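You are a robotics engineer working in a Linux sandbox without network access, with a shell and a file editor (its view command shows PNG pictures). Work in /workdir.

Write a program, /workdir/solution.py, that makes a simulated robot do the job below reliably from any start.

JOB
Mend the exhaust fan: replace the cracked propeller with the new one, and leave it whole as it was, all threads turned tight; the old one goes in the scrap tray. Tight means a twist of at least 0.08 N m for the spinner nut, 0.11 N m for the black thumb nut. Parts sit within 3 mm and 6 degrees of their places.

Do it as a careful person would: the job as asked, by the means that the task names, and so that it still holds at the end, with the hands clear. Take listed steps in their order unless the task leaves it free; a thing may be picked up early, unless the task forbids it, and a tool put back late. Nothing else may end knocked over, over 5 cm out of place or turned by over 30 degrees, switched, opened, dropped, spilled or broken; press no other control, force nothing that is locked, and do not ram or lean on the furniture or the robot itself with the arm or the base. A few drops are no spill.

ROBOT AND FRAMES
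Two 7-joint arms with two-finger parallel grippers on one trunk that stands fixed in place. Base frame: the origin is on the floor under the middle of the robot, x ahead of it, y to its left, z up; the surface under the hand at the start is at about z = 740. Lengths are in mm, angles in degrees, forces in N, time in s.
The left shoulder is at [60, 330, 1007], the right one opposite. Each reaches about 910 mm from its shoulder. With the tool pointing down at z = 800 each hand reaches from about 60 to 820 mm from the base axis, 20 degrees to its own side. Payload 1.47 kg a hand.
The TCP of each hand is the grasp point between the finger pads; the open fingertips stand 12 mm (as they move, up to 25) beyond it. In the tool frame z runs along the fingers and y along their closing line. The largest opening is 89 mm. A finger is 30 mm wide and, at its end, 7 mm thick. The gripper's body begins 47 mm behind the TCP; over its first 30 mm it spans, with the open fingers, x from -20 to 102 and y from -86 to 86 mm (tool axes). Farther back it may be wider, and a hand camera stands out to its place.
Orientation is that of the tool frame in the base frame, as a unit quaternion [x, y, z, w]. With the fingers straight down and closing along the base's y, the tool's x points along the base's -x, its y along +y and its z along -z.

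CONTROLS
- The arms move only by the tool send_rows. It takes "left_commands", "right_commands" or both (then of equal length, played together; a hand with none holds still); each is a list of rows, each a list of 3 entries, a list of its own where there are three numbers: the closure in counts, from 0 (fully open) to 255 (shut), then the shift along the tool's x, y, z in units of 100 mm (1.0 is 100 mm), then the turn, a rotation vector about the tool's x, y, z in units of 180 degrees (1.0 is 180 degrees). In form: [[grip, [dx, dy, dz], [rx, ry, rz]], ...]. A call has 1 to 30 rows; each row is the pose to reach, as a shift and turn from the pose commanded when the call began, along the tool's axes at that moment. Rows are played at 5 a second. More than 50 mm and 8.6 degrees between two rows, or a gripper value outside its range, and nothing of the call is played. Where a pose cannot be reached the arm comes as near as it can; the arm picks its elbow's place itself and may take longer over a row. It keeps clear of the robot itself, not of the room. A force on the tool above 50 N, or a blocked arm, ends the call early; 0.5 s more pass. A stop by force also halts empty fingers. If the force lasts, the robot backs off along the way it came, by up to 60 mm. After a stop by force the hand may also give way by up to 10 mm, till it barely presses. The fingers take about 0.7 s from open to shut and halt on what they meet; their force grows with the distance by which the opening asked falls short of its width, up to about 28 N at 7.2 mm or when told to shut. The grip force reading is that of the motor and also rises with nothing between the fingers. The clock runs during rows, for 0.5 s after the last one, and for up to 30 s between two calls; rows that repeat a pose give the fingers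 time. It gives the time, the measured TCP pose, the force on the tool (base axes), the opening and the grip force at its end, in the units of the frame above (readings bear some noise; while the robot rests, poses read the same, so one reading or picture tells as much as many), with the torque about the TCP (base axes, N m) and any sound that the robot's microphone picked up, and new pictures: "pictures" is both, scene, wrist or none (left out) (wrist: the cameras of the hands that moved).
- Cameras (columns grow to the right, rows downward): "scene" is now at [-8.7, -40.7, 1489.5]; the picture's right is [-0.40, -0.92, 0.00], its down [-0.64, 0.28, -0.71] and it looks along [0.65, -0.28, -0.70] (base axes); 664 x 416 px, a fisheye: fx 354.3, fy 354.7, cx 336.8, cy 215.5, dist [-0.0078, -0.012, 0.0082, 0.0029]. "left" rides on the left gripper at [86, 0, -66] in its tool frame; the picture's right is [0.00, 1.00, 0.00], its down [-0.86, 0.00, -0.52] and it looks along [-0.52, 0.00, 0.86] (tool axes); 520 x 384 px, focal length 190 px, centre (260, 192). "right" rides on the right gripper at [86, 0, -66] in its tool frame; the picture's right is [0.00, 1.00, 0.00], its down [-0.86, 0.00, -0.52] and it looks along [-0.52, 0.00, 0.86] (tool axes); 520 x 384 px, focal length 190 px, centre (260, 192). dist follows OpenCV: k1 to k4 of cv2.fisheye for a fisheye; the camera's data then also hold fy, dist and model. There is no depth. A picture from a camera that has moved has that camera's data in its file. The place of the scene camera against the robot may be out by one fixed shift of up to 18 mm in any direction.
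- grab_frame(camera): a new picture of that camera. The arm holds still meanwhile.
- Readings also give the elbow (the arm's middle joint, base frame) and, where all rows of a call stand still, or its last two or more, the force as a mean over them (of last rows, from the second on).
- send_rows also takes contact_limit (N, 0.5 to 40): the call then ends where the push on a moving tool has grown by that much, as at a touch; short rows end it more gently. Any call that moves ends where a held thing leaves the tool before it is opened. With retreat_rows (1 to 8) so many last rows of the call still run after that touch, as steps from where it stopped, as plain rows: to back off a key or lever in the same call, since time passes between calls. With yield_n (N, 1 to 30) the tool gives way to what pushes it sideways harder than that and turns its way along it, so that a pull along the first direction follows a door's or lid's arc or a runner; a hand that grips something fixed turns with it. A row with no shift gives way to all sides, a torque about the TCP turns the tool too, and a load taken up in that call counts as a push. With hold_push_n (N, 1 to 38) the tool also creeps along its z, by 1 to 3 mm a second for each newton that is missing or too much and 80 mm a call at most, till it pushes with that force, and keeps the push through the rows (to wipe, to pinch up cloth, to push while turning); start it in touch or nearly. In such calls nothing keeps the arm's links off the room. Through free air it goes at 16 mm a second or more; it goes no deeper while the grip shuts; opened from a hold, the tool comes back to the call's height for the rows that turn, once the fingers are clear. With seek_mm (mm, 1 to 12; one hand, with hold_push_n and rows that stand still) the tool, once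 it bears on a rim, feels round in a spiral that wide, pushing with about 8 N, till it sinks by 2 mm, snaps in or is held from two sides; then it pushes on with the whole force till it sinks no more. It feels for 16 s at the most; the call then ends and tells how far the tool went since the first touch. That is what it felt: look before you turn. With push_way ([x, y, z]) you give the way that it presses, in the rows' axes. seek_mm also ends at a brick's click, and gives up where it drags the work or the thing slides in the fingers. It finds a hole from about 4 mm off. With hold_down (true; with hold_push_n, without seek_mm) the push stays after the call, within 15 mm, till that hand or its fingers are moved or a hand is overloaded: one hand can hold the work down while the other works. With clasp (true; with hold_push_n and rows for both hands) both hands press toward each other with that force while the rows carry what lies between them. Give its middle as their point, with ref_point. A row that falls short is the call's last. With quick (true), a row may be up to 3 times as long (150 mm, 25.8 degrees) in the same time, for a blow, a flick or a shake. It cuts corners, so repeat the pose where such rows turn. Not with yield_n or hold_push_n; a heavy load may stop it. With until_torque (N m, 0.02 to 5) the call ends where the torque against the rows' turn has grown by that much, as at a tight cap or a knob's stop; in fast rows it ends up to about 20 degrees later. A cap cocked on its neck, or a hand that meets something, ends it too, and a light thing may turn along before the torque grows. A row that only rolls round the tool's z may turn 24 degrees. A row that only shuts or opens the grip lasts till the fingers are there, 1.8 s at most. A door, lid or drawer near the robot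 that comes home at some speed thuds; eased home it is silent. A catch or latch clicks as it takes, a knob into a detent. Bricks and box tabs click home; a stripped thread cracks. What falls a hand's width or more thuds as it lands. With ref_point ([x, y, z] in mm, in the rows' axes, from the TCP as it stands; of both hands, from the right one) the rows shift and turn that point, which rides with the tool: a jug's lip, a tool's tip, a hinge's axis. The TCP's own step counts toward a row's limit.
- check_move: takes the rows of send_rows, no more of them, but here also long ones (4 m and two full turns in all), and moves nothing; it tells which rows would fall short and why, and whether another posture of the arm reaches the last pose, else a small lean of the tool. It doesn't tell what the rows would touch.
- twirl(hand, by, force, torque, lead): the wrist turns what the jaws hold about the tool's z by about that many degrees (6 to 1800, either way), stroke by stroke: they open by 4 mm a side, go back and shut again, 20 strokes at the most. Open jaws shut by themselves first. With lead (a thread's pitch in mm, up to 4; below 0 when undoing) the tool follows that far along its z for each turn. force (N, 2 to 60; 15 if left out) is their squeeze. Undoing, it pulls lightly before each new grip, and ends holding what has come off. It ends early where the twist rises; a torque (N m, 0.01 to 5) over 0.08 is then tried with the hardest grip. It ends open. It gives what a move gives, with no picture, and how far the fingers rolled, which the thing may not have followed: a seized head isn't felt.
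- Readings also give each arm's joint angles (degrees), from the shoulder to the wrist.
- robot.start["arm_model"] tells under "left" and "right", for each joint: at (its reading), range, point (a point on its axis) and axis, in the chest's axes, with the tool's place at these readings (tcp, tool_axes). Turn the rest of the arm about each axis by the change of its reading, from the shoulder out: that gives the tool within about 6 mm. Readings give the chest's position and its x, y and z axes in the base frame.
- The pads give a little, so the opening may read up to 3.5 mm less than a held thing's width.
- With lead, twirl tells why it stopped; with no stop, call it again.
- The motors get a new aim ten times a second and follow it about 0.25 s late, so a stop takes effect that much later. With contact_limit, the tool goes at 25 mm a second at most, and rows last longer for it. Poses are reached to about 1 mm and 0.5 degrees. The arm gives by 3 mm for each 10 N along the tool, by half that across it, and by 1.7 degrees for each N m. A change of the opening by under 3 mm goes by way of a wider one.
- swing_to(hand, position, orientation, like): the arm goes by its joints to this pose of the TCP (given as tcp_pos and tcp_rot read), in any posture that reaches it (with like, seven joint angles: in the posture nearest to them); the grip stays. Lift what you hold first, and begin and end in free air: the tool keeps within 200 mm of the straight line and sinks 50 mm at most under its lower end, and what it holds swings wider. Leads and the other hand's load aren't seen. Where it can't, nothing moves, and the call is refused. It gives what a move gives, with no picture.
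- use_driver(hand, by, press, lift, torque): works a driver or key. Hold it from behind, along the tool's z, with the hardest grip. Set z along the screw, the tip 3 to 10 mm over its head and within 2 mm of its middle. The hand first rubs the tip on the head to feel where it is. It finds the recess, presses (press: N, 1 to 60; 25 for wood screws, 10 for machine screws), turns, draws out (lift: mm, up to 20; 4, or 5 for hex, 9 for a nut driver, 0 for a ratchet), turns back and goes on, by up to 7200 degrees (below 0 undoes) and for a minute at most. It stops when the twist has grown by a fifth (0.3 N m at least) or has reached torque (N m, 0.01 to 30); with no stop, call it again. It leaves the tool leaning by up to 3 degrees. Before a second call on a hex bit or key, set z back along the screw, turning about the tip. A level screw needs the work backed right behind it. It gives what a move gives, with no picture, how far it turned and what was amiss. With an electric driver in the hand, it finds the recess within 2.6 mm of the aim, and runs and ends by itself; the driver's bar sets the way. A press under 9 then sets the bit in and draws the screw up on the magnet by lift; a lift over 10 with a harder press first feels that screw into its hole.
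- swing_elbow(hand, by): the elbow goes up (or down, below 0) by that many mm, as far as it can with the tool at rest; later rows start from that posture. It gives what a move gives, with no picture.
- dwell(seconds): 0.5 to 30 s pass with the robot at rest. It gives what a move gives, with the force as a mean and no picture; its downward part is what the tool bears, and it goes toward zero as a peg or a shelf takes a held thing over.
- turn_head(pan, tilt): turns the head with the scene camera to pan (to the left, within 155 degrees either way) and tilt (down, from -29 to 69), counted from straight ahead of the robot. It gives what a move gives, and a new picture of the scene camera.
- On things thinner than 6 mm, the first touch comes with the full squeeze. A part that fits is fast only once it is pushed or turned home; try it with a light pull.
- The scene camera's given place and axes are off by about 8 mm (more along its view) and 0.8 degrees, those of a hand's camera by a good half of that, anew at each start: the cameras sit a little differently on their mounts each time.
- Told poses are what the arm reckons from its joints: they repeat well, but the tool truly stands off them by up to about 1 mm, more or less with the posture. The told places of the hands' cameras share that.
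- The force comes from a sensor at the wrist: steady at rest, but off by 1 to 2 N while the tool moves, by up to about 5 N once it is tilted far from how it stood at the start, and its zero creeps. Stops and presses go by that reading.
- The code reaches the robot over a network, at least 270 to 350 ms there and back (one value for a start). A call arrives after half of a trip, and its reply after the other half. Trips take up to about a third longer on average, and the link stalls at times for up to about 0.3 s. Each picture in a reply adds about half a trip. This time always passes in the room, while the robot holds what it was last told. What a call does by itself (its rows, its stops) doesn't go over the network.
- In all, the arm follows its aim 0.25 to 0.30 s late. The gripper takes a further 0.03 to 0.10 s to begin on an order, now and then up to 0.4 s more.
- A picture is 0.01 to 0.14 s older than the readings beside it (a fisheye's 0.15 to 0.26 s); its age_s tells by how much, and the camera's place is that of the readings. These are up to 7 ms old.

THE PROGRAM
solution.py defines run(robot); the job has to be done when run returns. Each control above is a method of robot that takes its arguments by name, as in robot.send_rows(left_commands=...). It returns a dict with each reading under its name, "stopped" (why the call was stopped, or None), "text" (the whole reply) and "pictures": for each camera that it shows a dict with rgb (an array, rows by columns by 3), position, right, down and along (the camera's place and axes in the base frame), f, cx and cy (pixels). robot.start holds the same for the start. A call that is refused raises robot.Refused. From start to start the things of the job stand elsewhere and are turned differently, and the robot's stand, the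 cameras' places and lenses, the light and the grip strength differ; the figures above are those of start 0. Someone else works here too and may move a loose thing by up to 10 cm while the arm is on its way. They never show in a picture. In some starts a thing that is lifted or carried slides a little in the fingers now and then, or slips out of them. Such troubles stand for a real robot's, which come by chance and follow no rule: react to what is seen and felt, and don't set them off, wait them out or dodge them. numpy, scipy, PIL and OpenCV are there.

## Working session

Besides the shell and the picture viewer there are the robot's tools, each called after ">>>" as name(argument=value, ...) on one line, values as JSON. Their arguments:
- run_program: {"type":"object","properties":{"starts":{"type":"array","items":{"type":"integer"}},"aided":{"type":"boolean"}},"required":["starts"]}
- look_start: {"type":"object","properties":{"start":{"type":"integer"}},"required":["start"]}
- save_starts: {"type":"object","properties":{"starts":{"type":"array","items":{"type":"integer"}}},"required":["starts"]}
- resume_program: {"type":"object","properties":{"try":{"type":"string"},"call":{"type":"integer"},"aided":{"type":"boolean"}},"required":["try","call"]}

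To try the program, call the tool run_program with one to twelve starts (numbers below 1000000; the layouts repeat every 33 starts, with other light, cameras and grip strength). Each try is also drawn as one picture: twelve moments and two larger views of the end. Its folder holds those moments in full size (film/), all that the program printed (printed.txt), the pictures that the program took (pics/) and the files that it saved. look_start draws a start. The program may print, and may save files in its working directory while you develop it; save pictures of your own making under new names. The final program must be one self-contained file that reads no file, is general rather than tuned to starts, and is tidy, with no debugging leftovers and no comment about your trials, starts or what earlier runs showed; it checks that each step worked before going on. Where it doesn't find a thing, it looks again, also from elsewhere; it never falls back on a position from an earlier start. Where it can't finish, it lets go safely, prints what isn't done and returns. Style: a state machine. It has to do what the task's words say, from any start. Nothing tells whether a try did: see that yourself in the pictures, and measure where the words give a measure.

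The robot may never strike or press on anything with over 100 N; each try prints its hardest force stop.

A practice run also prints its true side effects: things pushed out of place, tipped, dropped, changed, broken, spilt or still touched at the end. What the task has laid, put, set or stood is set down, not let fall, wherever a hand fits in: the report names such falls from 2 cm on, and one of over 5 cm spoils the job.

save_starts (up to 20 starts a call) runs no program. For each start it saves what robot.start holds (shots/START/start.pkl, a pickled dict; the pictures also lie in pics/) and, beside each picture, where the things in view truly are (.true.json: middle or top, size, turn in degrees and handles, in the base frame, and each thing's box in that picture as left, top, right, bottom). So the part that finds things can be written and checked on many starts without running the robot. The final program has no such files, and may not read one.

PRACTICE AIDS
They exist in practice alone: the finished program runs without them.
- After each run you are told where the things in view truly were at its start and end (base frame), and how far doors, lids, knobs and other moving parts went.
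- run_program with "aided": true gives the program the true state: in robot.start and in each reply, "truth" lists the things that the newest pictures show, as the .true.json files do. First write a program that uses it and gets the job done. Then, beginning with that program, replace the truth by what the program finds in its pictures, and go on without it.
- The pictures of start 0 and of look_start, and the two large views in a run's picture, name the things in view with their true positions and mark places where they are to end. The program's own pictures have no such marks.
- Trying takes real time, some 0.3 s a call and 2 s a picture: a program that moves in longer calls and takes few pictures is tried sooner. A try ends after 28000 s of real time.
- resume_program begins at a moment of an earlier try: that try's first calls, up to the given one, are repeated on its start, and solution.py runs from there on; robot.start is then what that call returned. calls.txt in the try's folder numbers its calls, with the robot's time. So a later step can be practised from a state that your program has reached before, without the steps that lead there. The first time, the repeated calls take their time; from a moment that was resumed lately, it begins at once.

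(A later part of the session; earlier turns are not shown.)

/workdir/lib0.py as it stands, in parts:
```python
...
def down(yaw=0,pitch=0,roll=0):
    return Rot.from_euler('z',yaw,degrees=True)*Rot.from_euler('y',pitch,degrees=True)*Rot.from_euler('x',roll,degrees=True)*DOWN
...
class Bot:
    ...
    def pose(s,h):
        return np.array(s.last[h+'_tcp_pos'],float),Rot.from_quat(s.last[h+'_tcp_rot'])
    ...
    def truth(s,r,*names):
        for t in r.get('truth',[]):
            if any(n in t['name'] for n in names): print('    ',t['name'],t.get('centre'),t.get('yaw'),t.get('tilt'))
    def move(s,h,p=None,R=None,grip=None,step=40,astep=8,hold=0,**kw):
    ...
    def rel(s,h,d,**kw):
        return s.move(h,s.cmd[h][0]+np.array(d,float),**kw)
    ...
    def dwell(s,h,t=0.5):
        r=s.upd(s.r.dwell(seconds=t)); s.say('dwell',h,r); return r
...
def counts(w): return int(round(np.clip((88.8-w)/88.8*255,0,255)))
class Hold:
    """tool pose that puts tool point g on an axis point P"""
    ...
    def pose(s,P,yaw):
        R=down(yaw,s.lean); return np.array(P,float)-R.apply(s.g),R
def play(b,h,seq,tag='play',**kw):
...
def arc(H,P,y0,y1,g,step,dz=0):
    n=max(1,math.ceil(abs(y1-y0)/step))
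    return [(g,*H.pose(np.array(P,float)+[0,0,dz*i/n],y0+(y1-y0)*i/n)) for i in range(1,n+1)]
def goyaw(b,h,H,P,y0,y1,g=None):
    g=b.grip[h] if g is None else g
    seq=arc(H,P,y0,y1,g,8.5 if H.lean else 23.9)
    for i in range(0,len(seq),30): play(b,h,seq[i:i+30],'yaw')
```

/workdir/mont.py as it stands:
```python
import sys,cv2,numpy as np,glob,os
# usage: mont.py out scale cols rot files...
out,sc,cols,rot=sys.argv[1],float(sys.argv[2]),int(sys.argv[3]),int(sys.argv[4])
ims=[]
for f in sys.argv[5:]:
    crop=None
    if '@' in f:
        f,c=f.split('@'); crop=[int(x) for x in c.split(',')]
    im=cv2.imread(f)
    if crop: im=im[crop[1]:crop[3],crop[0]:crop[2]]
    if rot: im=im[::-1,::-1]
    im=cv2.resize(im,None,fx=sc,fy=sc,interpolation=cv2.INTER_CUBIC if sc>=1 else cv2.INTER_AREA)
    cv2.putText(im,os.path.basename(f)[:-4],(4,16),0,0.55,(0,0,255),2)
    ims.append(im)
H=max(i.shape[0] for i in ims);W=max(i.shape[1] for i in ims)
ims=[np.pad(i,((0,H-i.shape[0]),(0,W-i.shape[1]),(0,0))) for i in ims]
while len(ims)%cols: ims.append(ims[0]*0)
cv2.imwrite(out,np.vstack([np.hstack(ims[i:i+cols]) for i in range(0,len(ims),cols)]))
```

>>> run_program(starts=[0,2,3,15], aided=true)

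```text
start 0: the program ran to its end; ended at 211 s after 84 calls; force stops 0; side effects: vf spinner is still touched; picture: runs/007_start0/film.png
truly, at the start (base frame, mm): new propeller middle [419.0, -167.0, 753.0], turned -67.0 degrees; small wire guard middle [600.0, 140.0, 817.0], turned -90.0 degrees; spinner nut middle [600.0, 140.0, 801.0], turned -90.0 degrees; black thumb nut middle [514.0, 226.0, 810.0], turned -90.0 degrees; black thumb nut middle [686.0, 54.0, 810.0], turned -90.0 degrees; cracked propeller middle [600.0, 140.0, 780.0], turned -90.0 degrees; scrap top [703.0, -138.0, 744.0], turned -84.0 degrees; exhaust fan middle [600.0, 140.0, 776.0], turned -90.0 degrees
truly, at the end (base frame, mm): new propeller middle [419.0, -167.0, 753.0], turned -67.0 degrees; small wire guard middle [350.0, 140.0, 755.0], turned -90.0 degrees; spinner nut middle [600.0, 140.0, 801.0], turned -57.0 degrees; black thumb nut middle [429.0, 290.0, 746.0], turned 113.0 degrees; black thumb nut middle [430.0, 240.0, 746.0], turned 111.0 degrees; cracked propeller middle [600.0, 140.0, 780.0], turned -90.0 degrees; scrap top [703.0, -138.0, 744.0], turned -84.0 degrees; exhaust fan middle [600.0, 140.0, 776.0], turned -90.0 degrees; red cross screwdriver middle [450.0, -484.0, 811.0], turned -90.0 degrees; scrap tray middle [703.0, -138.0, 752.0], turned -84.0 degrees; tool block middle [450.0, -485.0, 763.0], turned -90.0 degrees; leaflet middle [939.0, 31.0, 873.0], turned -89.0 degrees; pinion spindle middle [450.0, -580.0, 779.0], turned -90.0 degrees; worm gear middle [540.0, -540.0, 745.0], turned -92.0 degrees; parts block middle [450.0, -615.0, 750.0], turned -90.0 degrees; yellow t-shirt middle [686.0, 550.0, 742.0], its own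 corners (two of the hem, then the upper outer ends) [[443.0, 700.0, 742.0], [467.0, 368.0, 742.0], [818.0, 307.0, 743.0], [783.0, 810.0, 743.0]], the middle of its top edge [889.0, 565.0, 742.0], 100% lying open
anded pose now lies on the row's line, as far along as the tool got"]
move err=[0.2, 0.2, -0.1] a=0.19 left t=185.4 p=[350.2, 140.2, 786.5] yaw=20.1 F=[-0.2, -0.3, 0.2] T=[0.03, -0.03, 0.01] w=49.6 g=0.0 J7=-122.0 
move err=[0.0, -0.2, 0.2] a=0.37 left t=186.7 p=[350.0, 139.8, 846.8] yaw=20.1 F=[-0.2, -0.3, 0.3] T=[0.03, -0.04, 0.0] w=49.6 g=0.1 J7=-109.3 
     small wire guard [350.0, 140.0, 755.0] -90.0 0
move err=[-0.3, 0.0, 0.1] a=0.30 left t=188.2 p=[349.7, 140.0, 906.7] yaw=20.1 F=[-0.2, -0.2, 0.0] T=[0.02, -0.04, 0.0] w=49.6 g=0.0 J7=-107.3 
move err=[-0.1, -0.8, 0.4] a=0.26 left t=191.5 p=[629.9, 139.2, 860.4] yaw=20.0 F=[-0.2, 0.3, 0.0] T=[-0.05, -0.03, 0.02] w=88.8 g=0.1 J7=-162.9 
move err=[-0.5, -0.1, 0.6] a=0.17 left t=193.3 p=[599.5, 139.9, 845.6] yaw=20.0 F=[-0.2, -0.3, -0.1] T=[0.04, -0.04, 0.0] w=88.8 g=0.1 J7=-165.0 
move err=[-0.5, -0.1, 0.2] a=0.12 left t=195.1 p=[599.5, 139.9, 850.2] yaw=20.0 F=[-0.3, -0.3, 0.2] T=[0.04, -0.04, 0.0] w=34.4 g=0.1 J7=-164.7 
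move err=[-0.1, 0.2, 0.0] a=0.12 left t=197.3 p=[599.9, 140.2, 822.0] yaw=20.0 F=[-0.4, -0.1, 0.2] T=[0.01, -0.05, 0.0] w=34.4 g=0.1 J7=-165.6 
move err=[-0.2, 0.2, 0.1] a=0.30 left t=199.8 p=[599.8, 140.2, 822.1] yaw=19.8 F=[0.1, 0.4, 0.2] T=[0.09, -0.03, -0.1] w=22.5 g=28.1 J7=-165.8 
     spinner nut [600.0, 140.0, 801.0] -90.0 0
     cracked propeller [600.0, 140.0, 780.0] -90.0 0
move err=[-0.2, 0.2, 0.1] a=0.40 left t=201.5 p=[599.8, 140.2, 822.1] yaw=21.7 F=[-0.9, 0.6, 2.7] T=[0.0, -0.04, -0.13] w=22.5 g=27.7 J7=-164.0 
move err=[-0.2, 0.1, 0.1] a=0.27 left t=202.9 p=[599.8, 140.1, 822.1] yaw=23.9 F=[-0.9, 0.7, 2.9] T=[0.03, -0.05, -0.11] w=22.5 g=27.8 J7=-161.9 
move err=[-0.2, 0.2, 0.1] a=0.24 left t=204.4 p=[599.8, 140.2, 822.1] yaw=26.9 F=[-1.2, 0.2, 2.7] T=[0.01, -0.05, -0.08] w=22.5 g=28.3 J7=-159.8 
move err=[-0.2, 0.2, 0.0] a=0.15 left t=205.9 p=[599.8, 140.2, 822.0] yaw=29.9 F=[-1.1, 0.1, 2.9] T=[0.02, -0.04, -0.08] w=22.5 g=28.2 J7=-156.9 
move err=[-0.3, 0.2, 0.0] a=0.35 left t=207.4 p=[599.7, 140.2, 822.0] yaw=34.7 F=[-1.1, 0.3, 3.1] T=[0.0, -0.05, -0.07] w=22.5 g=28.2 J7=-152.4 
move err=[-0.3, 0.1, -0.1] a=0.12 left t=208.9 p=[599.7, 140.1, 821.9] yaw=40.0 F=[-0.7, 0.1, 3.2] T=[0.03, -0.02, -0.04] w=22.5 g=28.5 J7=-147.3 
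move err=[-0.3, 0.1, 0.0] a=0.13 left t=210.6 p=[599.7, 140.1, 822.0] yaw=50.1 F=[-0.2, -0.3, 0.2] T=[0.02, -0.06, 0.0] w=22.5 g=27.7 J7=-138.4 
     spinner nut [600.0, 140.0, 801.0] -57.0 0
     cracked propeller [600.0, 140.0, 780.0] -90.0 0

start 2: the program ran to its end; ended at 47 s after 31 calls; force stops 0; side effects: vf guard is still touched; vf nut0 is still touched; picture: runs/007_start2/film.png
truly, at the start (base frame, mm): new propeller middle [433.0, -251.0, 753.0], turned -135.0 degrees; small wire guard middle [600.0, 40.0, 817.0], turned -90.0 degrees; spinner nut middle [600.0, 40.0, 801.0], turned -90.0 degrees; black thumb nut middle [514.0, 126.0, 810.0], turned -90.0 degrees; black thumb nut middle [686.0, -46.0, 810.0], turned -90.0 degrees; cracked propeller middle [600.0, 40.0, 780.0], turned -90.0 degrees; scrap top [674.0, -192.0, 744.0], turned 84.0 degrees; exhaust fan middle [600.0, 40.0, 776.0], turned -90.0 degrees; scrap tray middle [674.0, -192.0, 752.0], turned 84.0 degrees; red cross screwdriver middle [450.0, -584.0, 811.0], turned -90.0 degrees
truly, at the end (base frame, mm): new propeller middle [433.0, -251.0, 753.0], turned -135.0 degrees; small wire guard middle [600.0, 40.0, 817.0], turned -90.0 degrees; spinner nut middle [600.0, 40.0, 801.0], turned -90.0 degrees; black thumb nut middle [514.0, 126.0, 810.0], turned -131.0 degrees; black thumb nut middle [686.0, -45.0, 810.0], turned -90.0 degrees; cracked propeller middle [600.0, 40.0, 780.0], turned -90.0 degrees; scrap top [674.0, -192.0, 744.0], turned 84.0 degrees; exhaust fan middle [600.0, 40.0, 776.0], turned -90.0 degrees; red cross screwdriver middle [450.0, -584.0, 811.0], turned -90.0 degrees; scrap tray middle [674.0, -192.0, 752.0],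 turned 84.0 degrees; yellow t-shirt middle [686.0, 451.0, 742.0], its own corners (two of the hem, then the upper outer ends) [[443.0, 601.0, 742.0], [467.0, 268.0, 742.0], [818.0, 207.0, 743.0], [783.0, 711.0, 743.0]], the middle of its top edge [888.0, 465.0, 742.0], 100% lying open; tool block middle [450.0, -585.0, 763.0], turned -90.0 degrees; leaflet middle [898.0, -122.0, 873.0], turned -90.0 degrees
 exhaust fan [600.0, 40.0, 776.0] -90.0 0
move err=[0.5, -0.1, 0.0] a=0.46 left t=24.6 p=[514.5, 125.9, 830.5] yaw=88.4 F=[-0.2, 0.0, 0.7] T=[0.01, -0.02, 0.01] w=20.5 g=27.9 J7=-74.9 
move err=[0.3, 0.0, -0.1] a=0.30 left t=26.1 p=[514.3, 126.0, 830.4] yaw=86.3 F=[0.6, 0.3, 0.0] T=[0.01, -0.09, 0.01] w=20.5 g=28.1 J7=-76.7 
move err=[0.3, 0.0, -0.1] a=0.30 left t=27.6 p=[514.3, 126.0, 830.4] yaw=84.2 F=[0.9, 0.2, 0.0] T=[-0.05, 0.16, 0.08] w=20.5 g=27.5 J7=-78.6 
move err=[0.4, -0.1, -0.1] a=0.18 left t=29.2 p=[514.4, 125.9, 830.4] yaw=82.1 F=[0.2, 0.2, 0.1] T=[-0.05, 0.07, 0.04] w=20.5 g=28.1 J7=-80.7 
move err=[0.4, -0.1, -0.1] a=0.15 left t=30.8 p=[514.4, 125.9, 830.4] yaw=80.1 F=[0.1, 0.1, 0.3] T=[-0.07, -0.11, 0.03] w=20.5 g=28.2 J7=-82.6 
     black thumb nut [514.0, 126.0, 810.0] -99.0 0
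     black thumb nut [686.0, -46.0, 810.0] -90.0 0
     exhaust fan [600.0, 40.0, 776.0] -90.0 0
move err=[0.4, -0.1, -0.1] a=0.25 left t=33.0 p=[514.4, 125.9, 830.4] yaw=77.1 F=[-0.2, 0.2, 0.6] T=[-0.02, 0.04, 0.06] w=20.5 g=27.5 J7=-85.4 
move err=[0.4, -0.1, -0.1] a=0.28 left t=34.5 p=[514.4, 125.9, 830.4] yaw=74.2 F=[0.7, 0.1, 0.3] T=[0.02, 0.05, 0.04] w=20.5 g=28.5 J7=-88.0 
move err=[0.4, -0.1, -0.1] a=0.23 left t=36.1 p=[514.4, 125.9, 830.4] yaw=70.0 F=[2.1, -0.7, -0.1] T=[-0.02, 0.06, 0.06] w=20.5 g=27.7 J7=-91.9 
     black thumb nut [514.0, 126.0, 810.0] -109.0 0
     black thumb nut [686.0, -46.0, 810.0] -90.0 0
     exhaust fan [600.0, 40.0, 776.0] -90.0 0
move err=[0.5, -0.1, -0.1] a=0.37 left t=38.2 p=[514.5, 125.9, 830.4] yaw=65.1 F=[2.1, -0.4, 0.5] T=[0.07, 0.05, 0.05] w=20.5 g=28.0 J7=-96.6 
move err=[0.4, 0.2, -0.1] a=0.16 left t=39.8 p=[514.4, 126.2, 830.4] yaw=60.0 F=[1.2, -0.5, -0.1] T=[0.04, 0.0, 0.08] w=20.5 g=28.0 J7=-101.6 
move err=[0.3, 0.1, -0.2] a=0.24 left t=41.6 p=[514.3, 126.1, 830.3] yaw=50.1 F=[4.3, -1.2, 0.4] T=[-0.04, 0.02, 0.1] w=19.8 g=28.3 J7=-111.1 
     black thumb nut [514.0, 126.0, 810.0] -116.0 0
     black thumb nut [686.0, -46.0, 810.0] -90.0 0
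     exhaust fan [600.0, 40.0, 776.0] -90.0 0
move err=[0.1, 0.0, -0.2] a=0.56 left t=44.0 p=[514.1, 126.0, 830.3] yaw=40.5 F=[1.4, -1.3, 0.0] T=[-0.01, 0.12, 0.11] w=19.8 g=28.0 J7=-120.2 
move err=[0.3, 0.2, -0.2] a=0.40 left t=45.9 p=[514.3, 126.2, 830.3] yaw=30.2 F=[0.7, 0.0, -0.4] T=[-0.11, -0.02, 0.04] w=19.8 g=28.0 J7=-130.0 
     black thumb nut [514.0, 126.0, 810.0] -130.0 0
     black thumb nut [686.0, -45.0, 810.0] -90.0 0
     exhaust fan [600.0, 40.0, 776.0] -90.0 0

start 3: the program ran to its end; ended at 87 s after 14 calls; force stops 0; side effects: none; picture: runs/007_start3/film.png
truly, at the start (base frame, mm): new propeller middle [486.0, -160.0, 753.0], turned -79.0 degrees; small wire guard middle [600.0, 90.0, 817.0], turned -90.0 degrees; spinner nut middle [600.0, 90.0, 801.0], turned -90.0 degrees; black thumb nut middle [514.0, 176.0, 810.0], turned -90.0 degrees; black thumb nut middle [686.0, 4.0, 810.0], turned -90.0 degrees; cracked propeller middle [600.0, 90.0, 780.0], turned -90.0 degrees; scrap top [716.0, -206.0, 744.0], turned -94.0 degrees; exhaust fan middle [600.0, 90.0, 776.0], turned -90.0 degrees
truly, at the end (base frame, mm): new propeller middle [486.0, -160.0, 753.0], turned -79.0 degrees; small wire guard middle [600.0, 90.0, 817.0], turned -90.0 degrees; spinner nut middle [600.0, 90.0, 801.0], turned -90.0 degrees; black thumb nut middle [514.0, 177.0, 810.0], turned -132.0 degrees; black thumb nut middle [686.0, 4.0, 810.0], turned -90.0 degrees; cracked propeller middle [600.0, 90.0, 780.0], turned -90.0 degrees; scrap top [716.0, -206.0, 744.0], turned -94.0 degrees; exhaust fan middle [600.0, 90.0, 776.0], turned -90.0 degrees; red cross screwdriver middle [450.0, -534.0, 811.0], turned -90.0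 degrees; tool block middle [450.0, -535.0, 763.0], turned -90.0 degrees; yellow t-shirt middle [686.0, 501.0, 742.0], its own corners (two of the hem, then the upper outer ends) [[443.0, 651.0, 742.0], [467.0, 318.0, 742.0], [818.0, 257.0, 743.0], [783.0, 761.0, 743.0]], the middle of its top edge [888.0, 515.0, 742.0], 100% lying open; pinion spindle middle [450.0, -630.0, 779.0], turned -90.0 degrees; worm gear middle [540.0, -590.0, 745.0], turned -92.0 degrees; leaflet middle [932.0, 28.0, 873.0], turned -89.0 degrees; scrap tray middle [716.0, -206.0, 752.0], turned -94.0 degrees
move err=[-0.5, -0.5, -0.8] a=0.16 right t=2.1 p=[379.5, -330.5, 1049.2] yaw=0.1 F=[-0.2, -0.2, 0.2] T=[0.03, -0.02, 0.0] w=88.8 g=0.0 J7=-157.5 
move err=[-0.1, -0.3, -0.1] a=0.16 left t=5.4 p=[513.9, 175.7, 900.4] yaw=90.0 F=[-0.2, 0.4, -0.1] T=[-0.06, -0.01, 0.0] w=31.6 g=0.0 J7=-72.6 
move err=[0.0, -0.3, 0.4] a=0.16 left t=6.8 p=[514.0, 175.7, 842.9] yaw=89.8 F=[0.1, 0.1, 0.5] T=[-0.03, 0.01, 0.0] w=31.6 g=0.1 J7=-73.9 
move err=[0.0, -0.8, -0.4] a=0.23 left t=8.2 p=[514.0, 175.2, 830.1] yaw=89.8 F=[0.0, 0.5, 0.0] T=[-0.06, 0.0, 0.0] w=31.6 g=0.1 J7=-74.2 
twirl {'by': -90, 'lead': -0.8} left t=16.1 p=[514.9, 176.3, 830.5] yaw=179.9 F=[0.0, -0.1, 0.4] T=[0.02, 0.0, 0.0] w=31.6 g=0.1 J7=15.6 ['fingers rolled: -90.0', 'strokes: 2']
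     black thumb nut [514.0, 176.0, 810.0] 0.0 0
     black thumb nut [686.0, 4.0, 810.0] -90.0 0
     exhaust fan [600.0, 90.0, 776.0] -90.0 0
twirl {'by': 360, 'lead': 0.8, 'torque': 0.15} left t=30.5 p=[514.0, 176.5, 830.3] yaw=72.8 F=[-0.2, 0.2, 0.4] T=[-0.03, -0.03, 0.0] w=31.6 g=0.1 J7=-88.0 ['fingers rolled: 85.0', 'strokes: 3', 'stopped: the twist at the wrist rose to the torque asked for']
     black thumb nut [514.0, 176.0, 810.0] -106.0 0
     black thumb nut [686.0, 4.0, 810.0] -90.0 0
     exhaust fan [600.0, 90.0, 776.0] -90.0 0
twirl {'by': 360, 'lead': 0.8, 'torque': 0.2} left t=43.3 p=[514.0, 176.3, 830.3] yaw=54.5 F=[0.2, -0.2, 0.1] T=[0.03, 0.03, -0.01] w=31.2 g=0.1 J7=-105.4 ['fingers rolled: 12.0', 'strokes: 2', 'stopped: the twist at the wrist rose to the torque asked for']
     black thumb nut [514.0, 176.0, 810.0] -112.0 0
     black thumb nut [686.0, 4.0, 810.0] -90.0 0
     exhaust fan [600.0, 90.0, 776.0] -90.0 0
twirl {'by': 360, 'lead': 0.8, 'torque': 0.3} left t=56.2 p=[514.3, 176.5, 830.3] yaw=37.4 F=[0.1, -0.1, 0.4] T=[0.01, 0.03, 0.0] w=31.2 g=0.1 J7=-121.8 ['fingers rolled: 1.0', 'strokes: 2', 'stopped: the twist at the wrist rose to the torque asked for']
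     black thumb nut [514.0, 176.0, 810.0] -126.0 0
     black thumb nut [686.0, 4.0, 810.0] -90.0 0
     exhaust fan [600.0, 90.0, 776.0] -90.0 0
twirl {'by': 360, 'lead': 0.8, 'torque': 0.5} left t=86.0 p=[514.1, 176.2, 830.0] yaw=38.1 F=[0.5, 0.0, 0.3] T=[0.0, 0.08, -0.01] w=31.2 g=0.1 J7=-119.2 ['fingers rolled: 360.0', 'strokes: 3']
     black thumb nut [514.0, 177.0, 810.0] -132.0 0
     black thumb nut [686.0, 4.0, 810.0] -90.0 0
     exhaust fan [600.0, 90.0, 776.0] -90.0 0

start 15: the program ran to its end; ended at 67 s after 27 calls; force stops 0; side effects: vf nut0 is still touched; picture: runs/007_start15/film.png
truly, at the start (base frame, mm): new propeller middle [424.0, -286.0, 753.0], turned 101.0 degrees; small wire guard middle [600.0, -10.0, 817.0], turned -90.0 degrees; spinner nut middle [600.0, -10.0, 801.0], turned -90.0 degrees; black thumb nut middle [514.0, 76.0, 810.0], turned -90.0 degrees; cracked propeller middle [600.0, -10.0, 780.0], turned -90.0 degrees; scrap top [726.0, -291.0, 744.0], turned -90.0 degrees; scrap tray middle [726.0, -291.0, 752.0], turned -90.0 degrees; red cross screwdriver middle [450.0, -634.0, 811.0], turned -90.0 degrees; exhaust fan middle [600.0, -10.0, 776.0], turned -90.0 degrees; tool block middle [450.0, -635.0, 763.0], turned -90.0 degrees
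truly, at the end (base frame, mm): new propeller middle [424.0, -286.0, 753.0], turned 101.0 degrees; small wire guard middle [600.0, -10.0, 817.0], turned -90.0 degrees; spinner nut middle [600.0, -10.0, 801.0], turned -90.0 degrees; black thumb nut middle [514.0, 76.0, 810.0], turned -108.0 degrees; cracked propeller middle [600.0, -10.0, 780.0], turned -90.0 degrees; scrap top [726.0, -291.0, 744.0], turned -90.0 degrees; exhaust fan middle [600.0, -10.0, 776.0], turned -90.0 degrees; red cross screwdriver middle [450.0, -634.0, 811.0], turned -90.0 degrees; yellow t-shirt middle [686.0, 401.0, 742.0], its own corners (two of the hem, then the upper outer ends) [[443.0, 551.0, 742.0], [467.0, 218.0, 742.0], [818.0, 157.0, 743.0], [783.0, 661.0, 743.0]], the middle of its top edge [888.0, 415.0, 742.0], 100% lying open; tool block middle [450.0, -635.0, 763.0], turned -90.0 degrees; scrap tray middle [726.0, -291.0, 752.0], turned -90.0 degrees
.0 ['stopped in row 2 (left hand): the torque grew by the amount asked; the commanded pose is now the measured one']
move err=[-0.3, -0.9, 0.0] a=58.28 left t=33.3 p=[513.7, 75.1, 830.5] yaw=73.6 F=[0.8, 0.0, -0.2] T=[0.0, 0.2, 0.1] w=20.5 g=27.6 J7=-84.4 ['stopped in row 3 (left hand): the torque grew by the amount asked; the commanded pose is now the measured one']
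move err=[0.6, -0.8, -0.1] a=0.45 left t=36.0 p=[514.6, 75.2, 830.4] yaw=129.7 F=[3.3, -0.1, -0.1] T=[-0.01, 0.12, 0.02] w=20.5 g=28.0 J7=-30.9 
move err=[-0.2, -0.8, -0.1] a=36.46 left t=38.8 p=[513.8, 75.2, 830.4] yaw=70.5 F=[1.9, -0.2, 0.1] T=[-0.04, -0.04, -0.14] w=20.5 g=28.0 J7=-86.6 ['stopped in row 8 (left hand): the torque grew by the amount asked; the commanded pose is now the measured one']
dwell left t=40.1 p=[513.7, 75.2, 830.4] yaw=70.8 F=[1.3, -0.1, 0.0] T=[0.0, -0.04, -0.01] w=20.5 g=27.8 J7=-86.4 
     black thumb nut [514.0, 76.0, 810.0] -108.0 0
     exhaust fan [600.0, -10.0, 776.0] -90.0 0
move err=[-0.3, -0.8, -0.1] a=58.76 left t=41.8 p=[513.7, 75.2, 830.4] yaw=71.7 F=[0.7, -0.4, -0.1] T=[0.05, 0.15, 0.13] w=20.5 g=28.1 J7=-85.5 ['stopped in row 2 (left hand): the torque grew by the amount asked; the commanded pose is now the measured one']
move err=[0.5, -0.7, 0.1] a=0.66 left t=44.3 p=[514.5, 75.3, 830.6] yaw=129.6 F=[3.5, -0.5, 0.0] T=[-0.08, 0.01, -0.01] w=20.5 g=28.3 J7=-30.5 
move err=[0.1, -0.8, 0.0] a=56.33 left t=46.5 p=[514.1, 75.2, 830.5] yaw=90.3 F=[1.7, 0.0, -0.1] T=[0.02, 0.01, -0.07] w=20.5 g=27.7 J7=-67.6 ['stopped in row 7 (left hand): the torque grew by the amount asked; the commanded pose is now the measured one']
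dwell left t=47.8 p=[514.1, 75.2, 830.5] yaw=90.4 F=[0.5, 0.3, -0.3] T=[-0.03, 0.04, -0.02] w=20.5 g=28.3 J7=-67.5 
     black thumb nut [514.0, 76.0, 810.0] -89.0 0
     exhaust fan [600.0, -10.0, 776.0] -90.0 0
move err=[0.9, -0.6, 0.0] a=0.71 left t=55.6 p=[514.9, 75.4, 830.5] yaw=150.8 F=[2.6, 1.2, -0.3] T=[0.0, 0.01, 0.01] w=20.5 g=27.9 J7=-11.0 
move err=[0.7, -0.8, 0.0] a=0.69 left t=57.2 p=[514.7, 75.2, 830.5] yaw=130.3 F=[3.5, 0.2, -0.2] T=[-0.04, 0.04, 0.02] w=20.5 g=28.2 J7=-30.0 
move err=[0.0, -0.8, -0.4] a=0.78 left t=64.9 p=[514.0, 75.2, 830.1] yaw=70.6 F=[0.7, 0.0, -0.1] T=[-0.04, -0.02, 0.09] w=20.5 g=28.1 J7=-86.3 
dwell left t=66.2 p=[514.0, 75.2, 830.1] yaw=70.5 F=[1.4, -0.5, -0.2] T=[0.04, 0.11, 0.03] w=20.5 g=28.2 J7=-86.4 
     black thumb nut [514.0, 76.0, 810.0] -108.0 0
     exhaust fan [600.0, -10.0, 776.0] -90.0 0
```

```bash
cd /workdir; ls -la --time-style=full-iso runs/007*/printed.txt
```

```text
-rw-r--r-- 1 agent agent 12501 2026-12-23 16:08:08.909723697 +0000 runs/007_start0/printed.txt
-rw-r--r-- 1 agent agent  4253 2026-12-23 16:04:59.121716760 +0000 runs/007_start15/printed.txt
-rw-r--r-- 1 agent agent  4457 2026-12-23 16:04:27.453715603 +0000 runs/007_start2/printed.txt
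-rw-r--r-- 1 agent agent  2441 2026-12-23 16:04:37.621715975 +0000 runs/007_start3/printed.txt
```

```bash
cd /workdir; grep -v "^stroke\|^back" runs/007_start0/printed.txt | cut -c1-170 | sed -n 5,48p; ls runs/007_start0/pics/*.png; head -22 runs/007_start15/printed.txt | cut -c1-150
```

```text
pull err=[-0.4, 0.1, -0.5] left t=66.8 p=[513.6, 226.1, 839.1] yaw=-54.1 F=[-0.1, -0.1, 0.0] T=[0.03, -0.01, 0.0] w=20.4 g=27.7 J7=110.3 
total 2288
move err=[-0.1, -0.1, -0.2] a=0.15 left t=68.7 p=[513.9, 225.9, 884.4] yaw=-54.1 F=[0.0, -0.1, -0.1] T=[0.02, -0.01, -0.01] w=20.4 g=27.7 J7=113.9 
     black thumb nut [513.0, 226.0, 864.0] 38.0 0
     black thumb nut [686.0, 54.0, 810.0] -90.0 0
yaw err=[-0.2, 0.4, 0.0] left t=72.5 p=[513.8, 226.4, 884.6] yaw=20.2 F=[0.1, -0.4, -0.2] T=[0.06, 0.0, 0.0] w=20.4 g=28.1 J7=-152.1 
move err=[-0.6, -0.1, -0.4] a=0.23 left t=74.2 p=[429.4, 289.9, 889.6] yaw=20.2 F=[0.0, -0.1, -0.1] T=[0.02, -0.01, -0.01] w=20.4 g=27.7 J7=-141.6 
move err=[-0.3, 1.0, -0.2] a=0.23 left t=75.7 p=[429.7, 291.0, 774.8] yaw=20.2 F=[-0.1, -0.2, -0.2] T=[0.04, -0.02, 0.01] w=20.4 g=28.1 J7=-162.3 
move err=[-0.2, 0.7, 6.2] a=0.23 left t=77.9 p=[429.8, 290.7, 766.2] yaw=20.2 F=[0.0, -0.1, 0.4] T=[0.03, -0.03, -0.01] w=20.4 g=27.7 J7=-164.9 ["stopped in row 7 (left h
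move err=[-0.3, 0.8, 0.0] a=0.23 left t=79.2 p=[429.7, 290.8, 766.2] yaw=20.2 F=[-0.1, -0.2, 0.1] T=[0.03, -0.01, 0.0] w=35.7 g=0.1 J7=-164.9 
move err=[-0.2, -0.4, 0.0] a=0.20 left t=80.3 p=[429.8, 289.6, 796.2] yaw=20.2 F=[0.1, 0.0, 0.0] T=[0.0, 0.0, -0.02] w=35.7 g=0.0 J7=-155.0 
move err=[0.2, 0.5, 0.5] a=0.36 left t=81.9 p=[430.2, 290.5, 886.7] yaw=20.3 F=[-0.2, -0.2, 0.1] T=[0.04, -0.02, -0.01] w=35.7 g=0.0 J7=-141.6 
move err=[0.1, -0.1, 0.8] a=0.36 left t=84.6 p=[686.1, 53.9, 901.3] yaw=20.3 F=[0.2, -0.2, 0.7] T=[0.02, 0.03, -0.01] w=32.3 g=0.0 J7=-145.9 
move err=[0.1, -0.1, 0.0] a=0.31 left t=86.0 p=[686.1, 53.9, 842.5] yaw=20.2 F=[-0.2, 0.1, 0.3] T=[0.0, -0.03, 0.0] w=32.3 g=0.1 J7=-147.9 
move err=[-0.5, 0.0, -0.5] a=0.31 left t=87.5 p=[685.5, 54.0, 830.0] yaw=20.2 F=[-0.1, -0.1, 0.1] T=[0.02, -0.01, -0.01] w=32.3 g=0.1 J7=-148.1 
pull err=[0.0, 0.1, -3.1] left t=131.5 p=[686.0, 54.1, 835.2] yaw=-54.0 F=[-0.4, -0.2, -6.6] T=[0.0, -0.07, 0.02] w=20.4 g=28.2 J7=127.6 
pull err=[-0.1, 0.3, 0.4] left t=148.2 p=[685.9, 54.3, 840.0] yaw=-54.0 F=[-0.2, -0.1, -0.1] T=[0.02, -0.02, 0.0] w=20.4 g=28.2 J7=127.5 
total 2288
move err=[-0.3, 0.8, -0.1] a=0.28 left t=150.2 p=[685.7, 54.8, 884.5] yaw=-53.9 F=[-0.4, 0.0, -0.1] T=[0.01, -0.06, 0.0] w=20.4 g=28.6 J7=129.2 
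     black thumb nut [429.0, 290.0, 746.0] 113.0 0
     black thumb nut [685.0, 54.0, 864.0] 37.0 0
yaw err=[0.3, 0.1, -0.5] left t=154.0 p=[686.3, 54.1, 884.1] yaw=20.1 F=[-0.3, 0.1, 0.0] T=[-0.01, -0.06, 0.0] w=20.4 g=28.1 J7=-148.2 
move err=[-0.8, 0.2, -0.3] a=0.30 left t=156.6 p=[429.2, 240.2, 889.7] yaw=20.3 F=[-0.1, -0.2, 0.0] T=[0.02, -0.02, 0.01] w=20.4 g=28.4 J7=-132.5 
move err=[-0.2, 0.5, -0.1] a=0.15 left t=158.1 p=[429.8, 240.5, 774.9] yaw=20.1 F=[-0.3, 0.1, 0.0] T=[-0.02, -0.03, 0.02] w=20.4 g=27.4 J7=-158.8 
move err=[-0.1, 0.0, 6.7] a=0.15 left t=160.3 p=[429.9, 240.0, 766.7] yaw=20.1 F=[0.0, -0.1, 0.2] T=[0.01, -0.01, 0.0] w=20.4 g=27.2 J7=-162.5 ["stopped in row 7 (left ha
move err=[-0.1, 0.0, 0.0] a=0.15 left t=161.6 p=[429.9, 240.0, 766.7] yaw=20.1 F=[0.0, -0.1, 0.3] T=[0.01, 0.01, 0.0] w=35.7 g=0.1 J7=-162.5 
move err=[-0.6, -0.1, 0.2] a=0.19 left t=162.7 p=[429.4, 239.9, 796.9] yaw=20.1 F=[-0.5, 0.2, 0.0] T=[0.0, -0.06, 0.0] w=35.7 g=0.1 J7=-151.1 
move err=[0.6, 0.1, -0.1] a=0.22 left t=164.4 p=[430.6, 240.1, 886.6] yaw=20.1 F=[-0.2, -0.4, 0.3] T=[0.05, -0.02, 0.0] w=35.7 g=0.1 J7=-131.2 
move err=[0.1, -0.1, 0.8] a=0.30 left t=165.9 p=[514.1, 225.9, 850.8] yaw=20.1 F=[-0.3, 0.0, 0.2] T=[0.0, -0.07, 0.01] w=88.8 g=0.1 J7=-161.5 
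move err=[-0.8, 0.5, -0.5] a=0.31 left t=167.7 p=[599.2, 140.5, 899.5] yaw=20.2 F=[-0.3, 0.0, 0.1] T=[-0.01, -0.04, 0.01] w=44.3 g=0.0 J7=-158.3 
move err=[-0.5, 0.2, 0.3] a=0.19 left t=170.8 p=[599.5, 140.2, 848.3] yaw=20.1 F=[-0.4, -0.3, 0.2] T=[0.04, -0.06, 0.01] w=44.3 g=0.0 J7=-160.8 
move err=[-0.5, 0.2, 0.5] a=0.19 left t=172.5 p=[599.5, 140.2, 848.5] yaw=20.1 F=[-0.3, -0.2, 0.4] T=[0.08, 0.03, 0.03] w=34.0 g=27.3 J7=-160.8 
move err=[-0.2, 0.3, -0.3] a=0.19 left t=175.0 p=[599.8, 140.3, 867.7] yaw=20.1 F=[-0.3, 0.0, -0.7] T=[0.01, -0.03, 0.01] w=34.0 g=27.9 J7=-159.7 
dwell left t=176.5 p=[599.8, 140.4, 867.5] yaw=20.1 F=[-0.4, -0.2, -0.5] T=[0.03, -0.06, 0.01] w=34.0 g=27.3 J7=-159.7 
move err=[-0.6, 0.4, 0.0] a=0.19 left t=177.6 p=[599.4, 140.4, 888.0] yaw=20.1 F=[-0.3, -0.1, -0.5] T=[0.02, -0.05, -0.01] w=34.0 g=27.9 J7=-158.6 
move err=[-0.4, -0.4, 0.0] a=0.19 left t=179.8 p=[349.6, 139.6, 890.0] yaw=20.1 F=[-0.4, 0.4, -0.8] T=[-0.07, -0.05, 0.01] w=34.0 g=27.5 J7=-107.1 
     small wire guard [349.0, 140.0, 859.0] -90.0 0
move err=[-0.2, 0.2, 0.1] a=0.20 left t=181.5 p=[349.8, 140.2, 800.1] yaw=20.2 F=[-0.3, 0.3, -0.6] T=[-0.04, -0.04, 0.0] w=34.0 g=27.6 J7=-116.5 
move err=[0.2, 0.3, 11.6] a=0.19 left t=184.1 p=[350.2, 140.3, 786.6] yaw=20.1 F=[0.0, 0.0, -0.3] T=[0.0, -0.01, 0.01] w=34.0 g=27.5 J7=-122.0 ["stopped in row 9 (left ha
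move err=[0.2, 0.2, -0.1] a=0.19 left t=185.4 p=[350.2, 140.2, 786.5] yaw=20.1 F=[-0.2, -0.3, 0.2] T=[0.03, -0.03, 0.01] w=49.6 g=0.0 J7=-122.0 
move err=[0.0, -0.2, 0.2] a=0.37 left t=186.7 p=[350.0, 139.8, 846.8] yaw=20.1 F=[-0.2, -0.3, 0.3] T=[0.03, -0.04, 0.0] w=49.6 g=0.1 J7=-109.3 
     small wire guard [350.0, 140.0, 755.0] -90.0 0
move err=[-0.3, 0.0, 0.1] a=0.30 left t=188.2 p=[349.7, 140.0, 906.7] yaw=20.1 F=[-0.2, -0.2, 0.0] T=[0.02, -0.04, 0.0] w=49.6 g=0.0 J7=-107.3 
move err=[-0.1, -0.8, 0.4] a=0.26 left t=191.5 p=[629.9, 139.2, 860.4] yaw=20.0 F=[-0.2, 0.3, 0.0] T=[-0.05, -0.03, 0.02] w=88.8 g=0.1 J7=-162.9 
runs/007_start0/pics/000_left.png
runs/007_start0/pics/000_right.png
runs/007_start0/pics/000_scene.png
runs/007_start0/pics/031_left.png
runs/007_start0/pics/039_left.png
runs/007_start0/pics/071_left.png
runs/007_start0/pics/078_left.png
runs/007_start0/pics/080_left.png
runs/007_start0/pics/084_left.png
runs/007_start0/pics/085_left.png
runs/007_start0/pics/089_left.png
runs/007_start0/pics/094_left.png
runs/007_start0/pics/096_left.png
runs/007_start0/pics/097_left.png
runs/007_start0/pics/101_left.png
runs/007_start0/pics/110_left.png
move err=[0.0, 0.0, -0.2] a=0.26 right t=1.4 p=[380.0, -330.0, 1049.8] yaw=-0.0 F=[-0.4, -0.1, 0.6] T=[0.02, -0.05, -0.01] w=88.9 g=0.0 J7=-144.2 
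move err=[0.4, -0.6, 0.4] a=0.16 left t=4.7 p=[514.4, 75.4, 900.9] yaw=90.0 F=[-0.2, -0.1, 0.1] T=[0.02, -0.03, 0.01] w=32.4 g=0.0 J7=-65.5 
move err=[0.1, 0.4, -0.3] a=0.16 left t=6.0 p=[514.1, 76.4, 842.2] yaw=90.0 F=[-0.2, -0.1, 0.0] T=[0.02, -0.01, -0.01] w=32.4 g=0.1 J7=-68.3 
move err=[-0.3, -1.1, -0.2] a=0.30 left t=7.5 p=[513.7, 74.9, 830.3] yaw=89.8 F=[0.0, 0.1, -0.2] T=[-0.03, 0.0, 0.0] w=32.4 g=0.0 J7=-68.7 
move err=[0.0, -1.3, 0.0] a=0.20 left t=9.2 p=[514.0, 74.7, 830.5] yaw=89.8 F=[1.5, -1.6, -0.1] T=[-0.11, 0.0, 0.02] w=20.5 g=28.2 J7=-69.0 
move err=[0.8, -0.8, 0.1] a=0.29 left t=16.3 p=[514.8, 75.2, 830.6] yaw=142.1 F=[3.0, 0.1, -0.3] T=[-0.08, 0.0, 0.0] w=20.5 g=27.0 J7=-20.4 
move err=[0.8, -0.6, 0.1] a=0.44 left t=18.1 p=[514.8, 75.4, 830.6] yaw=149.7 F=[2.6, -0.6, -0.1] T=[-0.01, -0.02, -0.01] w=20.5 g=28.1 J7=-13.1 
move err=[0.6, -0.9, 0.1] a=0.40 left t=19.6 p=[514.6, 75.1, 830.6] yaw=130.2 F=[3.8, -0.6, -0.2] T=[-0.04, 0.07, 0.0] w=20.5 g=28.3 J7=-31.2 
move err=[-0.3, -0.9, 0.0] a=1.89 left t=28.9 p=[513.7, 75.1, 830.5] yaw=71.9 F=[2.0, -0.3, -0.2] T=[0.0, 0.04, -0.12] w=20.5 g=27.9 J7=-86.0 ['stoppe
dwell left t=30.3 p=[513.7, 75.1, 830.5] yaw=72.0 F=[1.3, -0.4, -0.1] T=[-0.02, 0.01, -0.01] w=20.5 g=27.4 J7=-85.8 
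     black thumb nut [514.0, 76.0, 810.0] -107.0 0
     exhaust fan [600.0, -10.0, 776.0] -90.0 0
move err=[-0.3, -0.9, 0.0] a=51.21 left t=32.0 p=[513.7, 75.1, 830.5] yaw=72.9 F=[-0.9, 0.6, 0.6] T=[-0.08, 0.05, 0.13] w=20.5 g=27.6 J7=-85.0 ['stopp
move err=[-0.3, -0.9, 0.0] a=58.28 left t=33.3 p=[513.7, 75.1, 830.5] yaw=73.6 F=[0.8, 0.0, -0.2] T=[0.0, 0.2, 0.1] w=20.5 g=27.6 J7=-84.4 ['stopped i
move err=[0.6, -0.8, -0.1] a=0.45 left t=36.0 p=[514.6, 75.2, 830.4] yaw=129.7 F=[3.3, -0.1, -0.1] T=[-0.01, 0.12, 0.02] w=20.5 g=28.0 J7=-30.9 
move err=[-0.2, -0.8, -0.1] a=36.46 left t=38.8 p=[513.8, 75.2, 830.4] yaw=70.5 F=[1.9, -0.2, 0.1] T=[-0.04, -0.04, -0.14] w=20.5 g=28.0 J7=-86.6 ['st
dwell left t=40.1 p=[513.7, 75.2, 830.4] yaw=70.8 F=[1.3, -0.1, 0.0] T=[0.0, -0.04, -0.01] w=20.5 g=27.8 J7=-86.4 
     black thumb nut [514.0, 76.0, 810.0] -108.0 0
     exhaust fan [600.0, -10.0, 776.0] -90.0 0
move err=[-0.3, -0.8, -0.1] a=58.76 left t=41.8 p=[513.7, 75.2, 830.4] yaw=71.7 F=[0.7, -0.4, -0.1] T=[0.05, 0.15, 0.13] w=20.5 g=28.1 J7=-85.5 ['stop
move err=[0.5, -0.7, 0.1] a=0.66 left t=44.3 p=[514.5, 75.3, 830.6] yaw=129.6 F=[3.5, -0.5, 0.0] T=[-0.08, 0.01, -0.01] w=20.5 g=28.3 J7=-30.5 
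move err=[0.1, -0.8, 0.0] a=56.33 left t=46.5 p=[514.1, 75.2, 830.5] yaw=90.3 F=[1.7, 0.0, -0.1] T=[0.02, 0.01, -0.07] w=20.5 g=27.7 J7=-67.6 ['stoppe
```

```bash
cd /workdir; P=runs/007_start0/pics; python3 mont.py v/a.png 1.5 2 1 $P/031_left.png $P/080_left.png $P/085_left.png $P/094_left.png $P/096_left.png $P/097_left.png
```

```text
(no output)
```

View /workdir/v/a.png

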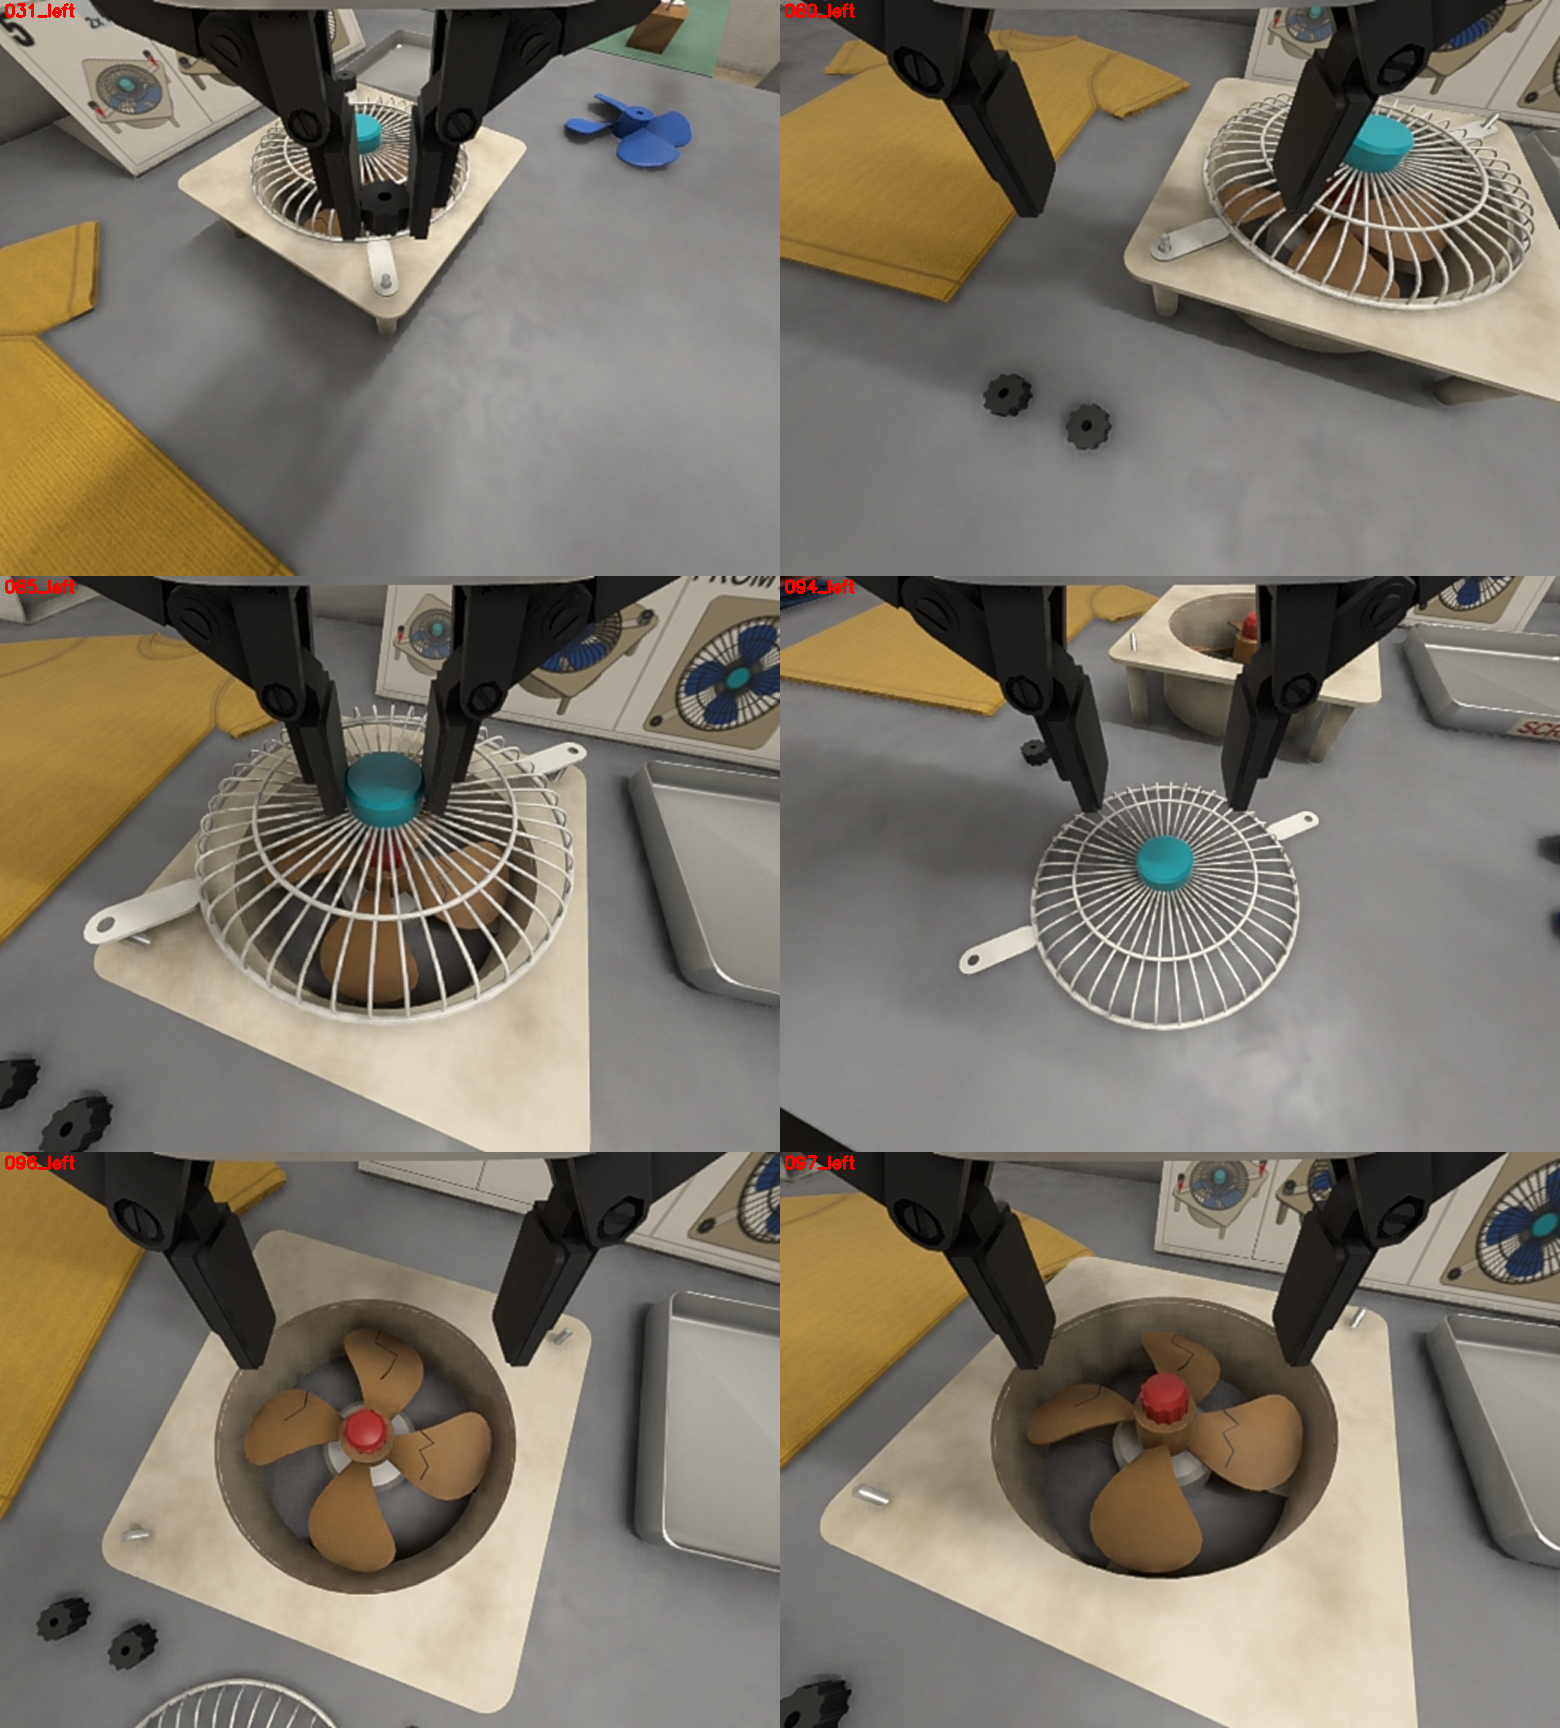

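```bash
cd /workdir; cat > ex5.py <<'E'
def undo(b,h,H,P,ylo,yhi,wopen,pitch):
    P=np.array(P,float); go=counts(wopen); tot=0
    step=8.5 if H.lean else 23.9
    for k in range(30):
        seq=[(255,*H.pose(P,ylo))]+arc(H,P,ylo,yhi,255,step)
        dz=pitch*(yhi-ylo)/360
        seq+=[(255,*H.pose(P+[0,0,dz+1.5],yhi))]*2
        r=play(b,h,seq,'stroke')
        tot+=yhi-ylo; P[2]+=dz
        if r[h+'_wrist_force'][2]>-2.0:
            r=play(b,h,[(255,*H.pose(P+[0,0,3.5],yhi))]*2,'pull')
            if r[h+'_wrist_force'][2]>-2.5: break
        seq=[(go,*H.pose(P,yhi))]+arc(H,P,yhi,ylo,go,step)
        play(b,h,seq,'back')
    print('total',tot)
    return P
def run(robot):
    b=Bot(robot); h='left'; c=np.array([600,140,0.]); b.grip[h]=255
    H=Hold(0,(0,0,25)); P=c+[0,0,796]
    b.move(h,grip=counts(34)); b.move(h,*H.pose(P,20))
    P=undo(b,h,H,P,20,306,34,1.0)
    r=b.rel(h,[0,0,10],step=5,pictures='wrist'); b.truth(r,'spinner')
    r=b.rel(h,[0,0,25],step=10,pictures='wrist'); b.truth(r,'spinner')
    b.rel(h,[0,0,25])
    goyaw(b,h,H,b.cmd[h][0]-[0,0,25],306,20)
    b.move(h,[440,330,890]); b.move(h,[440,330,777]); b.move(h,[440,330,760],step=2,contact_limit=2)
    b.move(h,grip=counts(36)); b.rel(h,[0,0,20],pictures='wrist'); b.rel(h,[0,0,100])
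    b.move(h,[600,140,850],down(20),grip=counts(42),pictures='wrist')
    b.move(h,[620,140,830],down(20,25),pictures='wrist')
    for yaw in (45,90):
        b.move(h,[600,140,830],down(yaw))
        b.move(h,[600,140,795],step=2,contact_limit=2,pictures='wrist')
        b.move(h,[600,140,830])
    b.move(h,[600,140,830],down(45)); b.move(h,[600,140,809],step=3,contact_limit=2)
    r=b.move(h,grip=255,hold=2,pictures='wrist')
    b.move(h,[600,140,860],step=4,contact_limit=6,pictures='wrist'); b.dwell(h)
    r=b.move(h,[600,140,900]); r=b.move(h,[500,-60,900],down(20),pictures='wrist'); b.truth(r,'cracked')
    b.move(h,[500,-30,800]); b.move(h,[500,-30,770],step=2,contact_limit=2); 
    b.move(h,grip=counts(42)); b.rel(h,[0,0,20],pictures='wrist'); b.rel(h,[0,0,100])
    b.move(h,[600,140,850],down(20),grip=0)
    b.move(h,[600,140,825],down(20),pictures='wrist')
    b.move(h,[590,140,825],down(90),pictures='wrist')
    b.move(h,[590,140,825],down(180),pictures='wrist')
    b.move(h,[590,140,825],down(270),pictures='wrist')
    b.move(h,[600,140,880],down(180))
    b.move(h,[640,140,835],down(90,0))
    b.move(h,[600,170,840],down(90,30),pictures='wrist')
    b.move(h,[600,170,900],down(90,0))
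    b.move('right',[419+25,-167,800],down(0,30),pictures='wrist')
    b.move('right',[419+25,-167,770],down(0,30),pictures='wrist')
    b.move('right',[419,-167,900],down(0,0))
E
cat lib0.py ex5.py > solution.py
```

```text
(no output)
```

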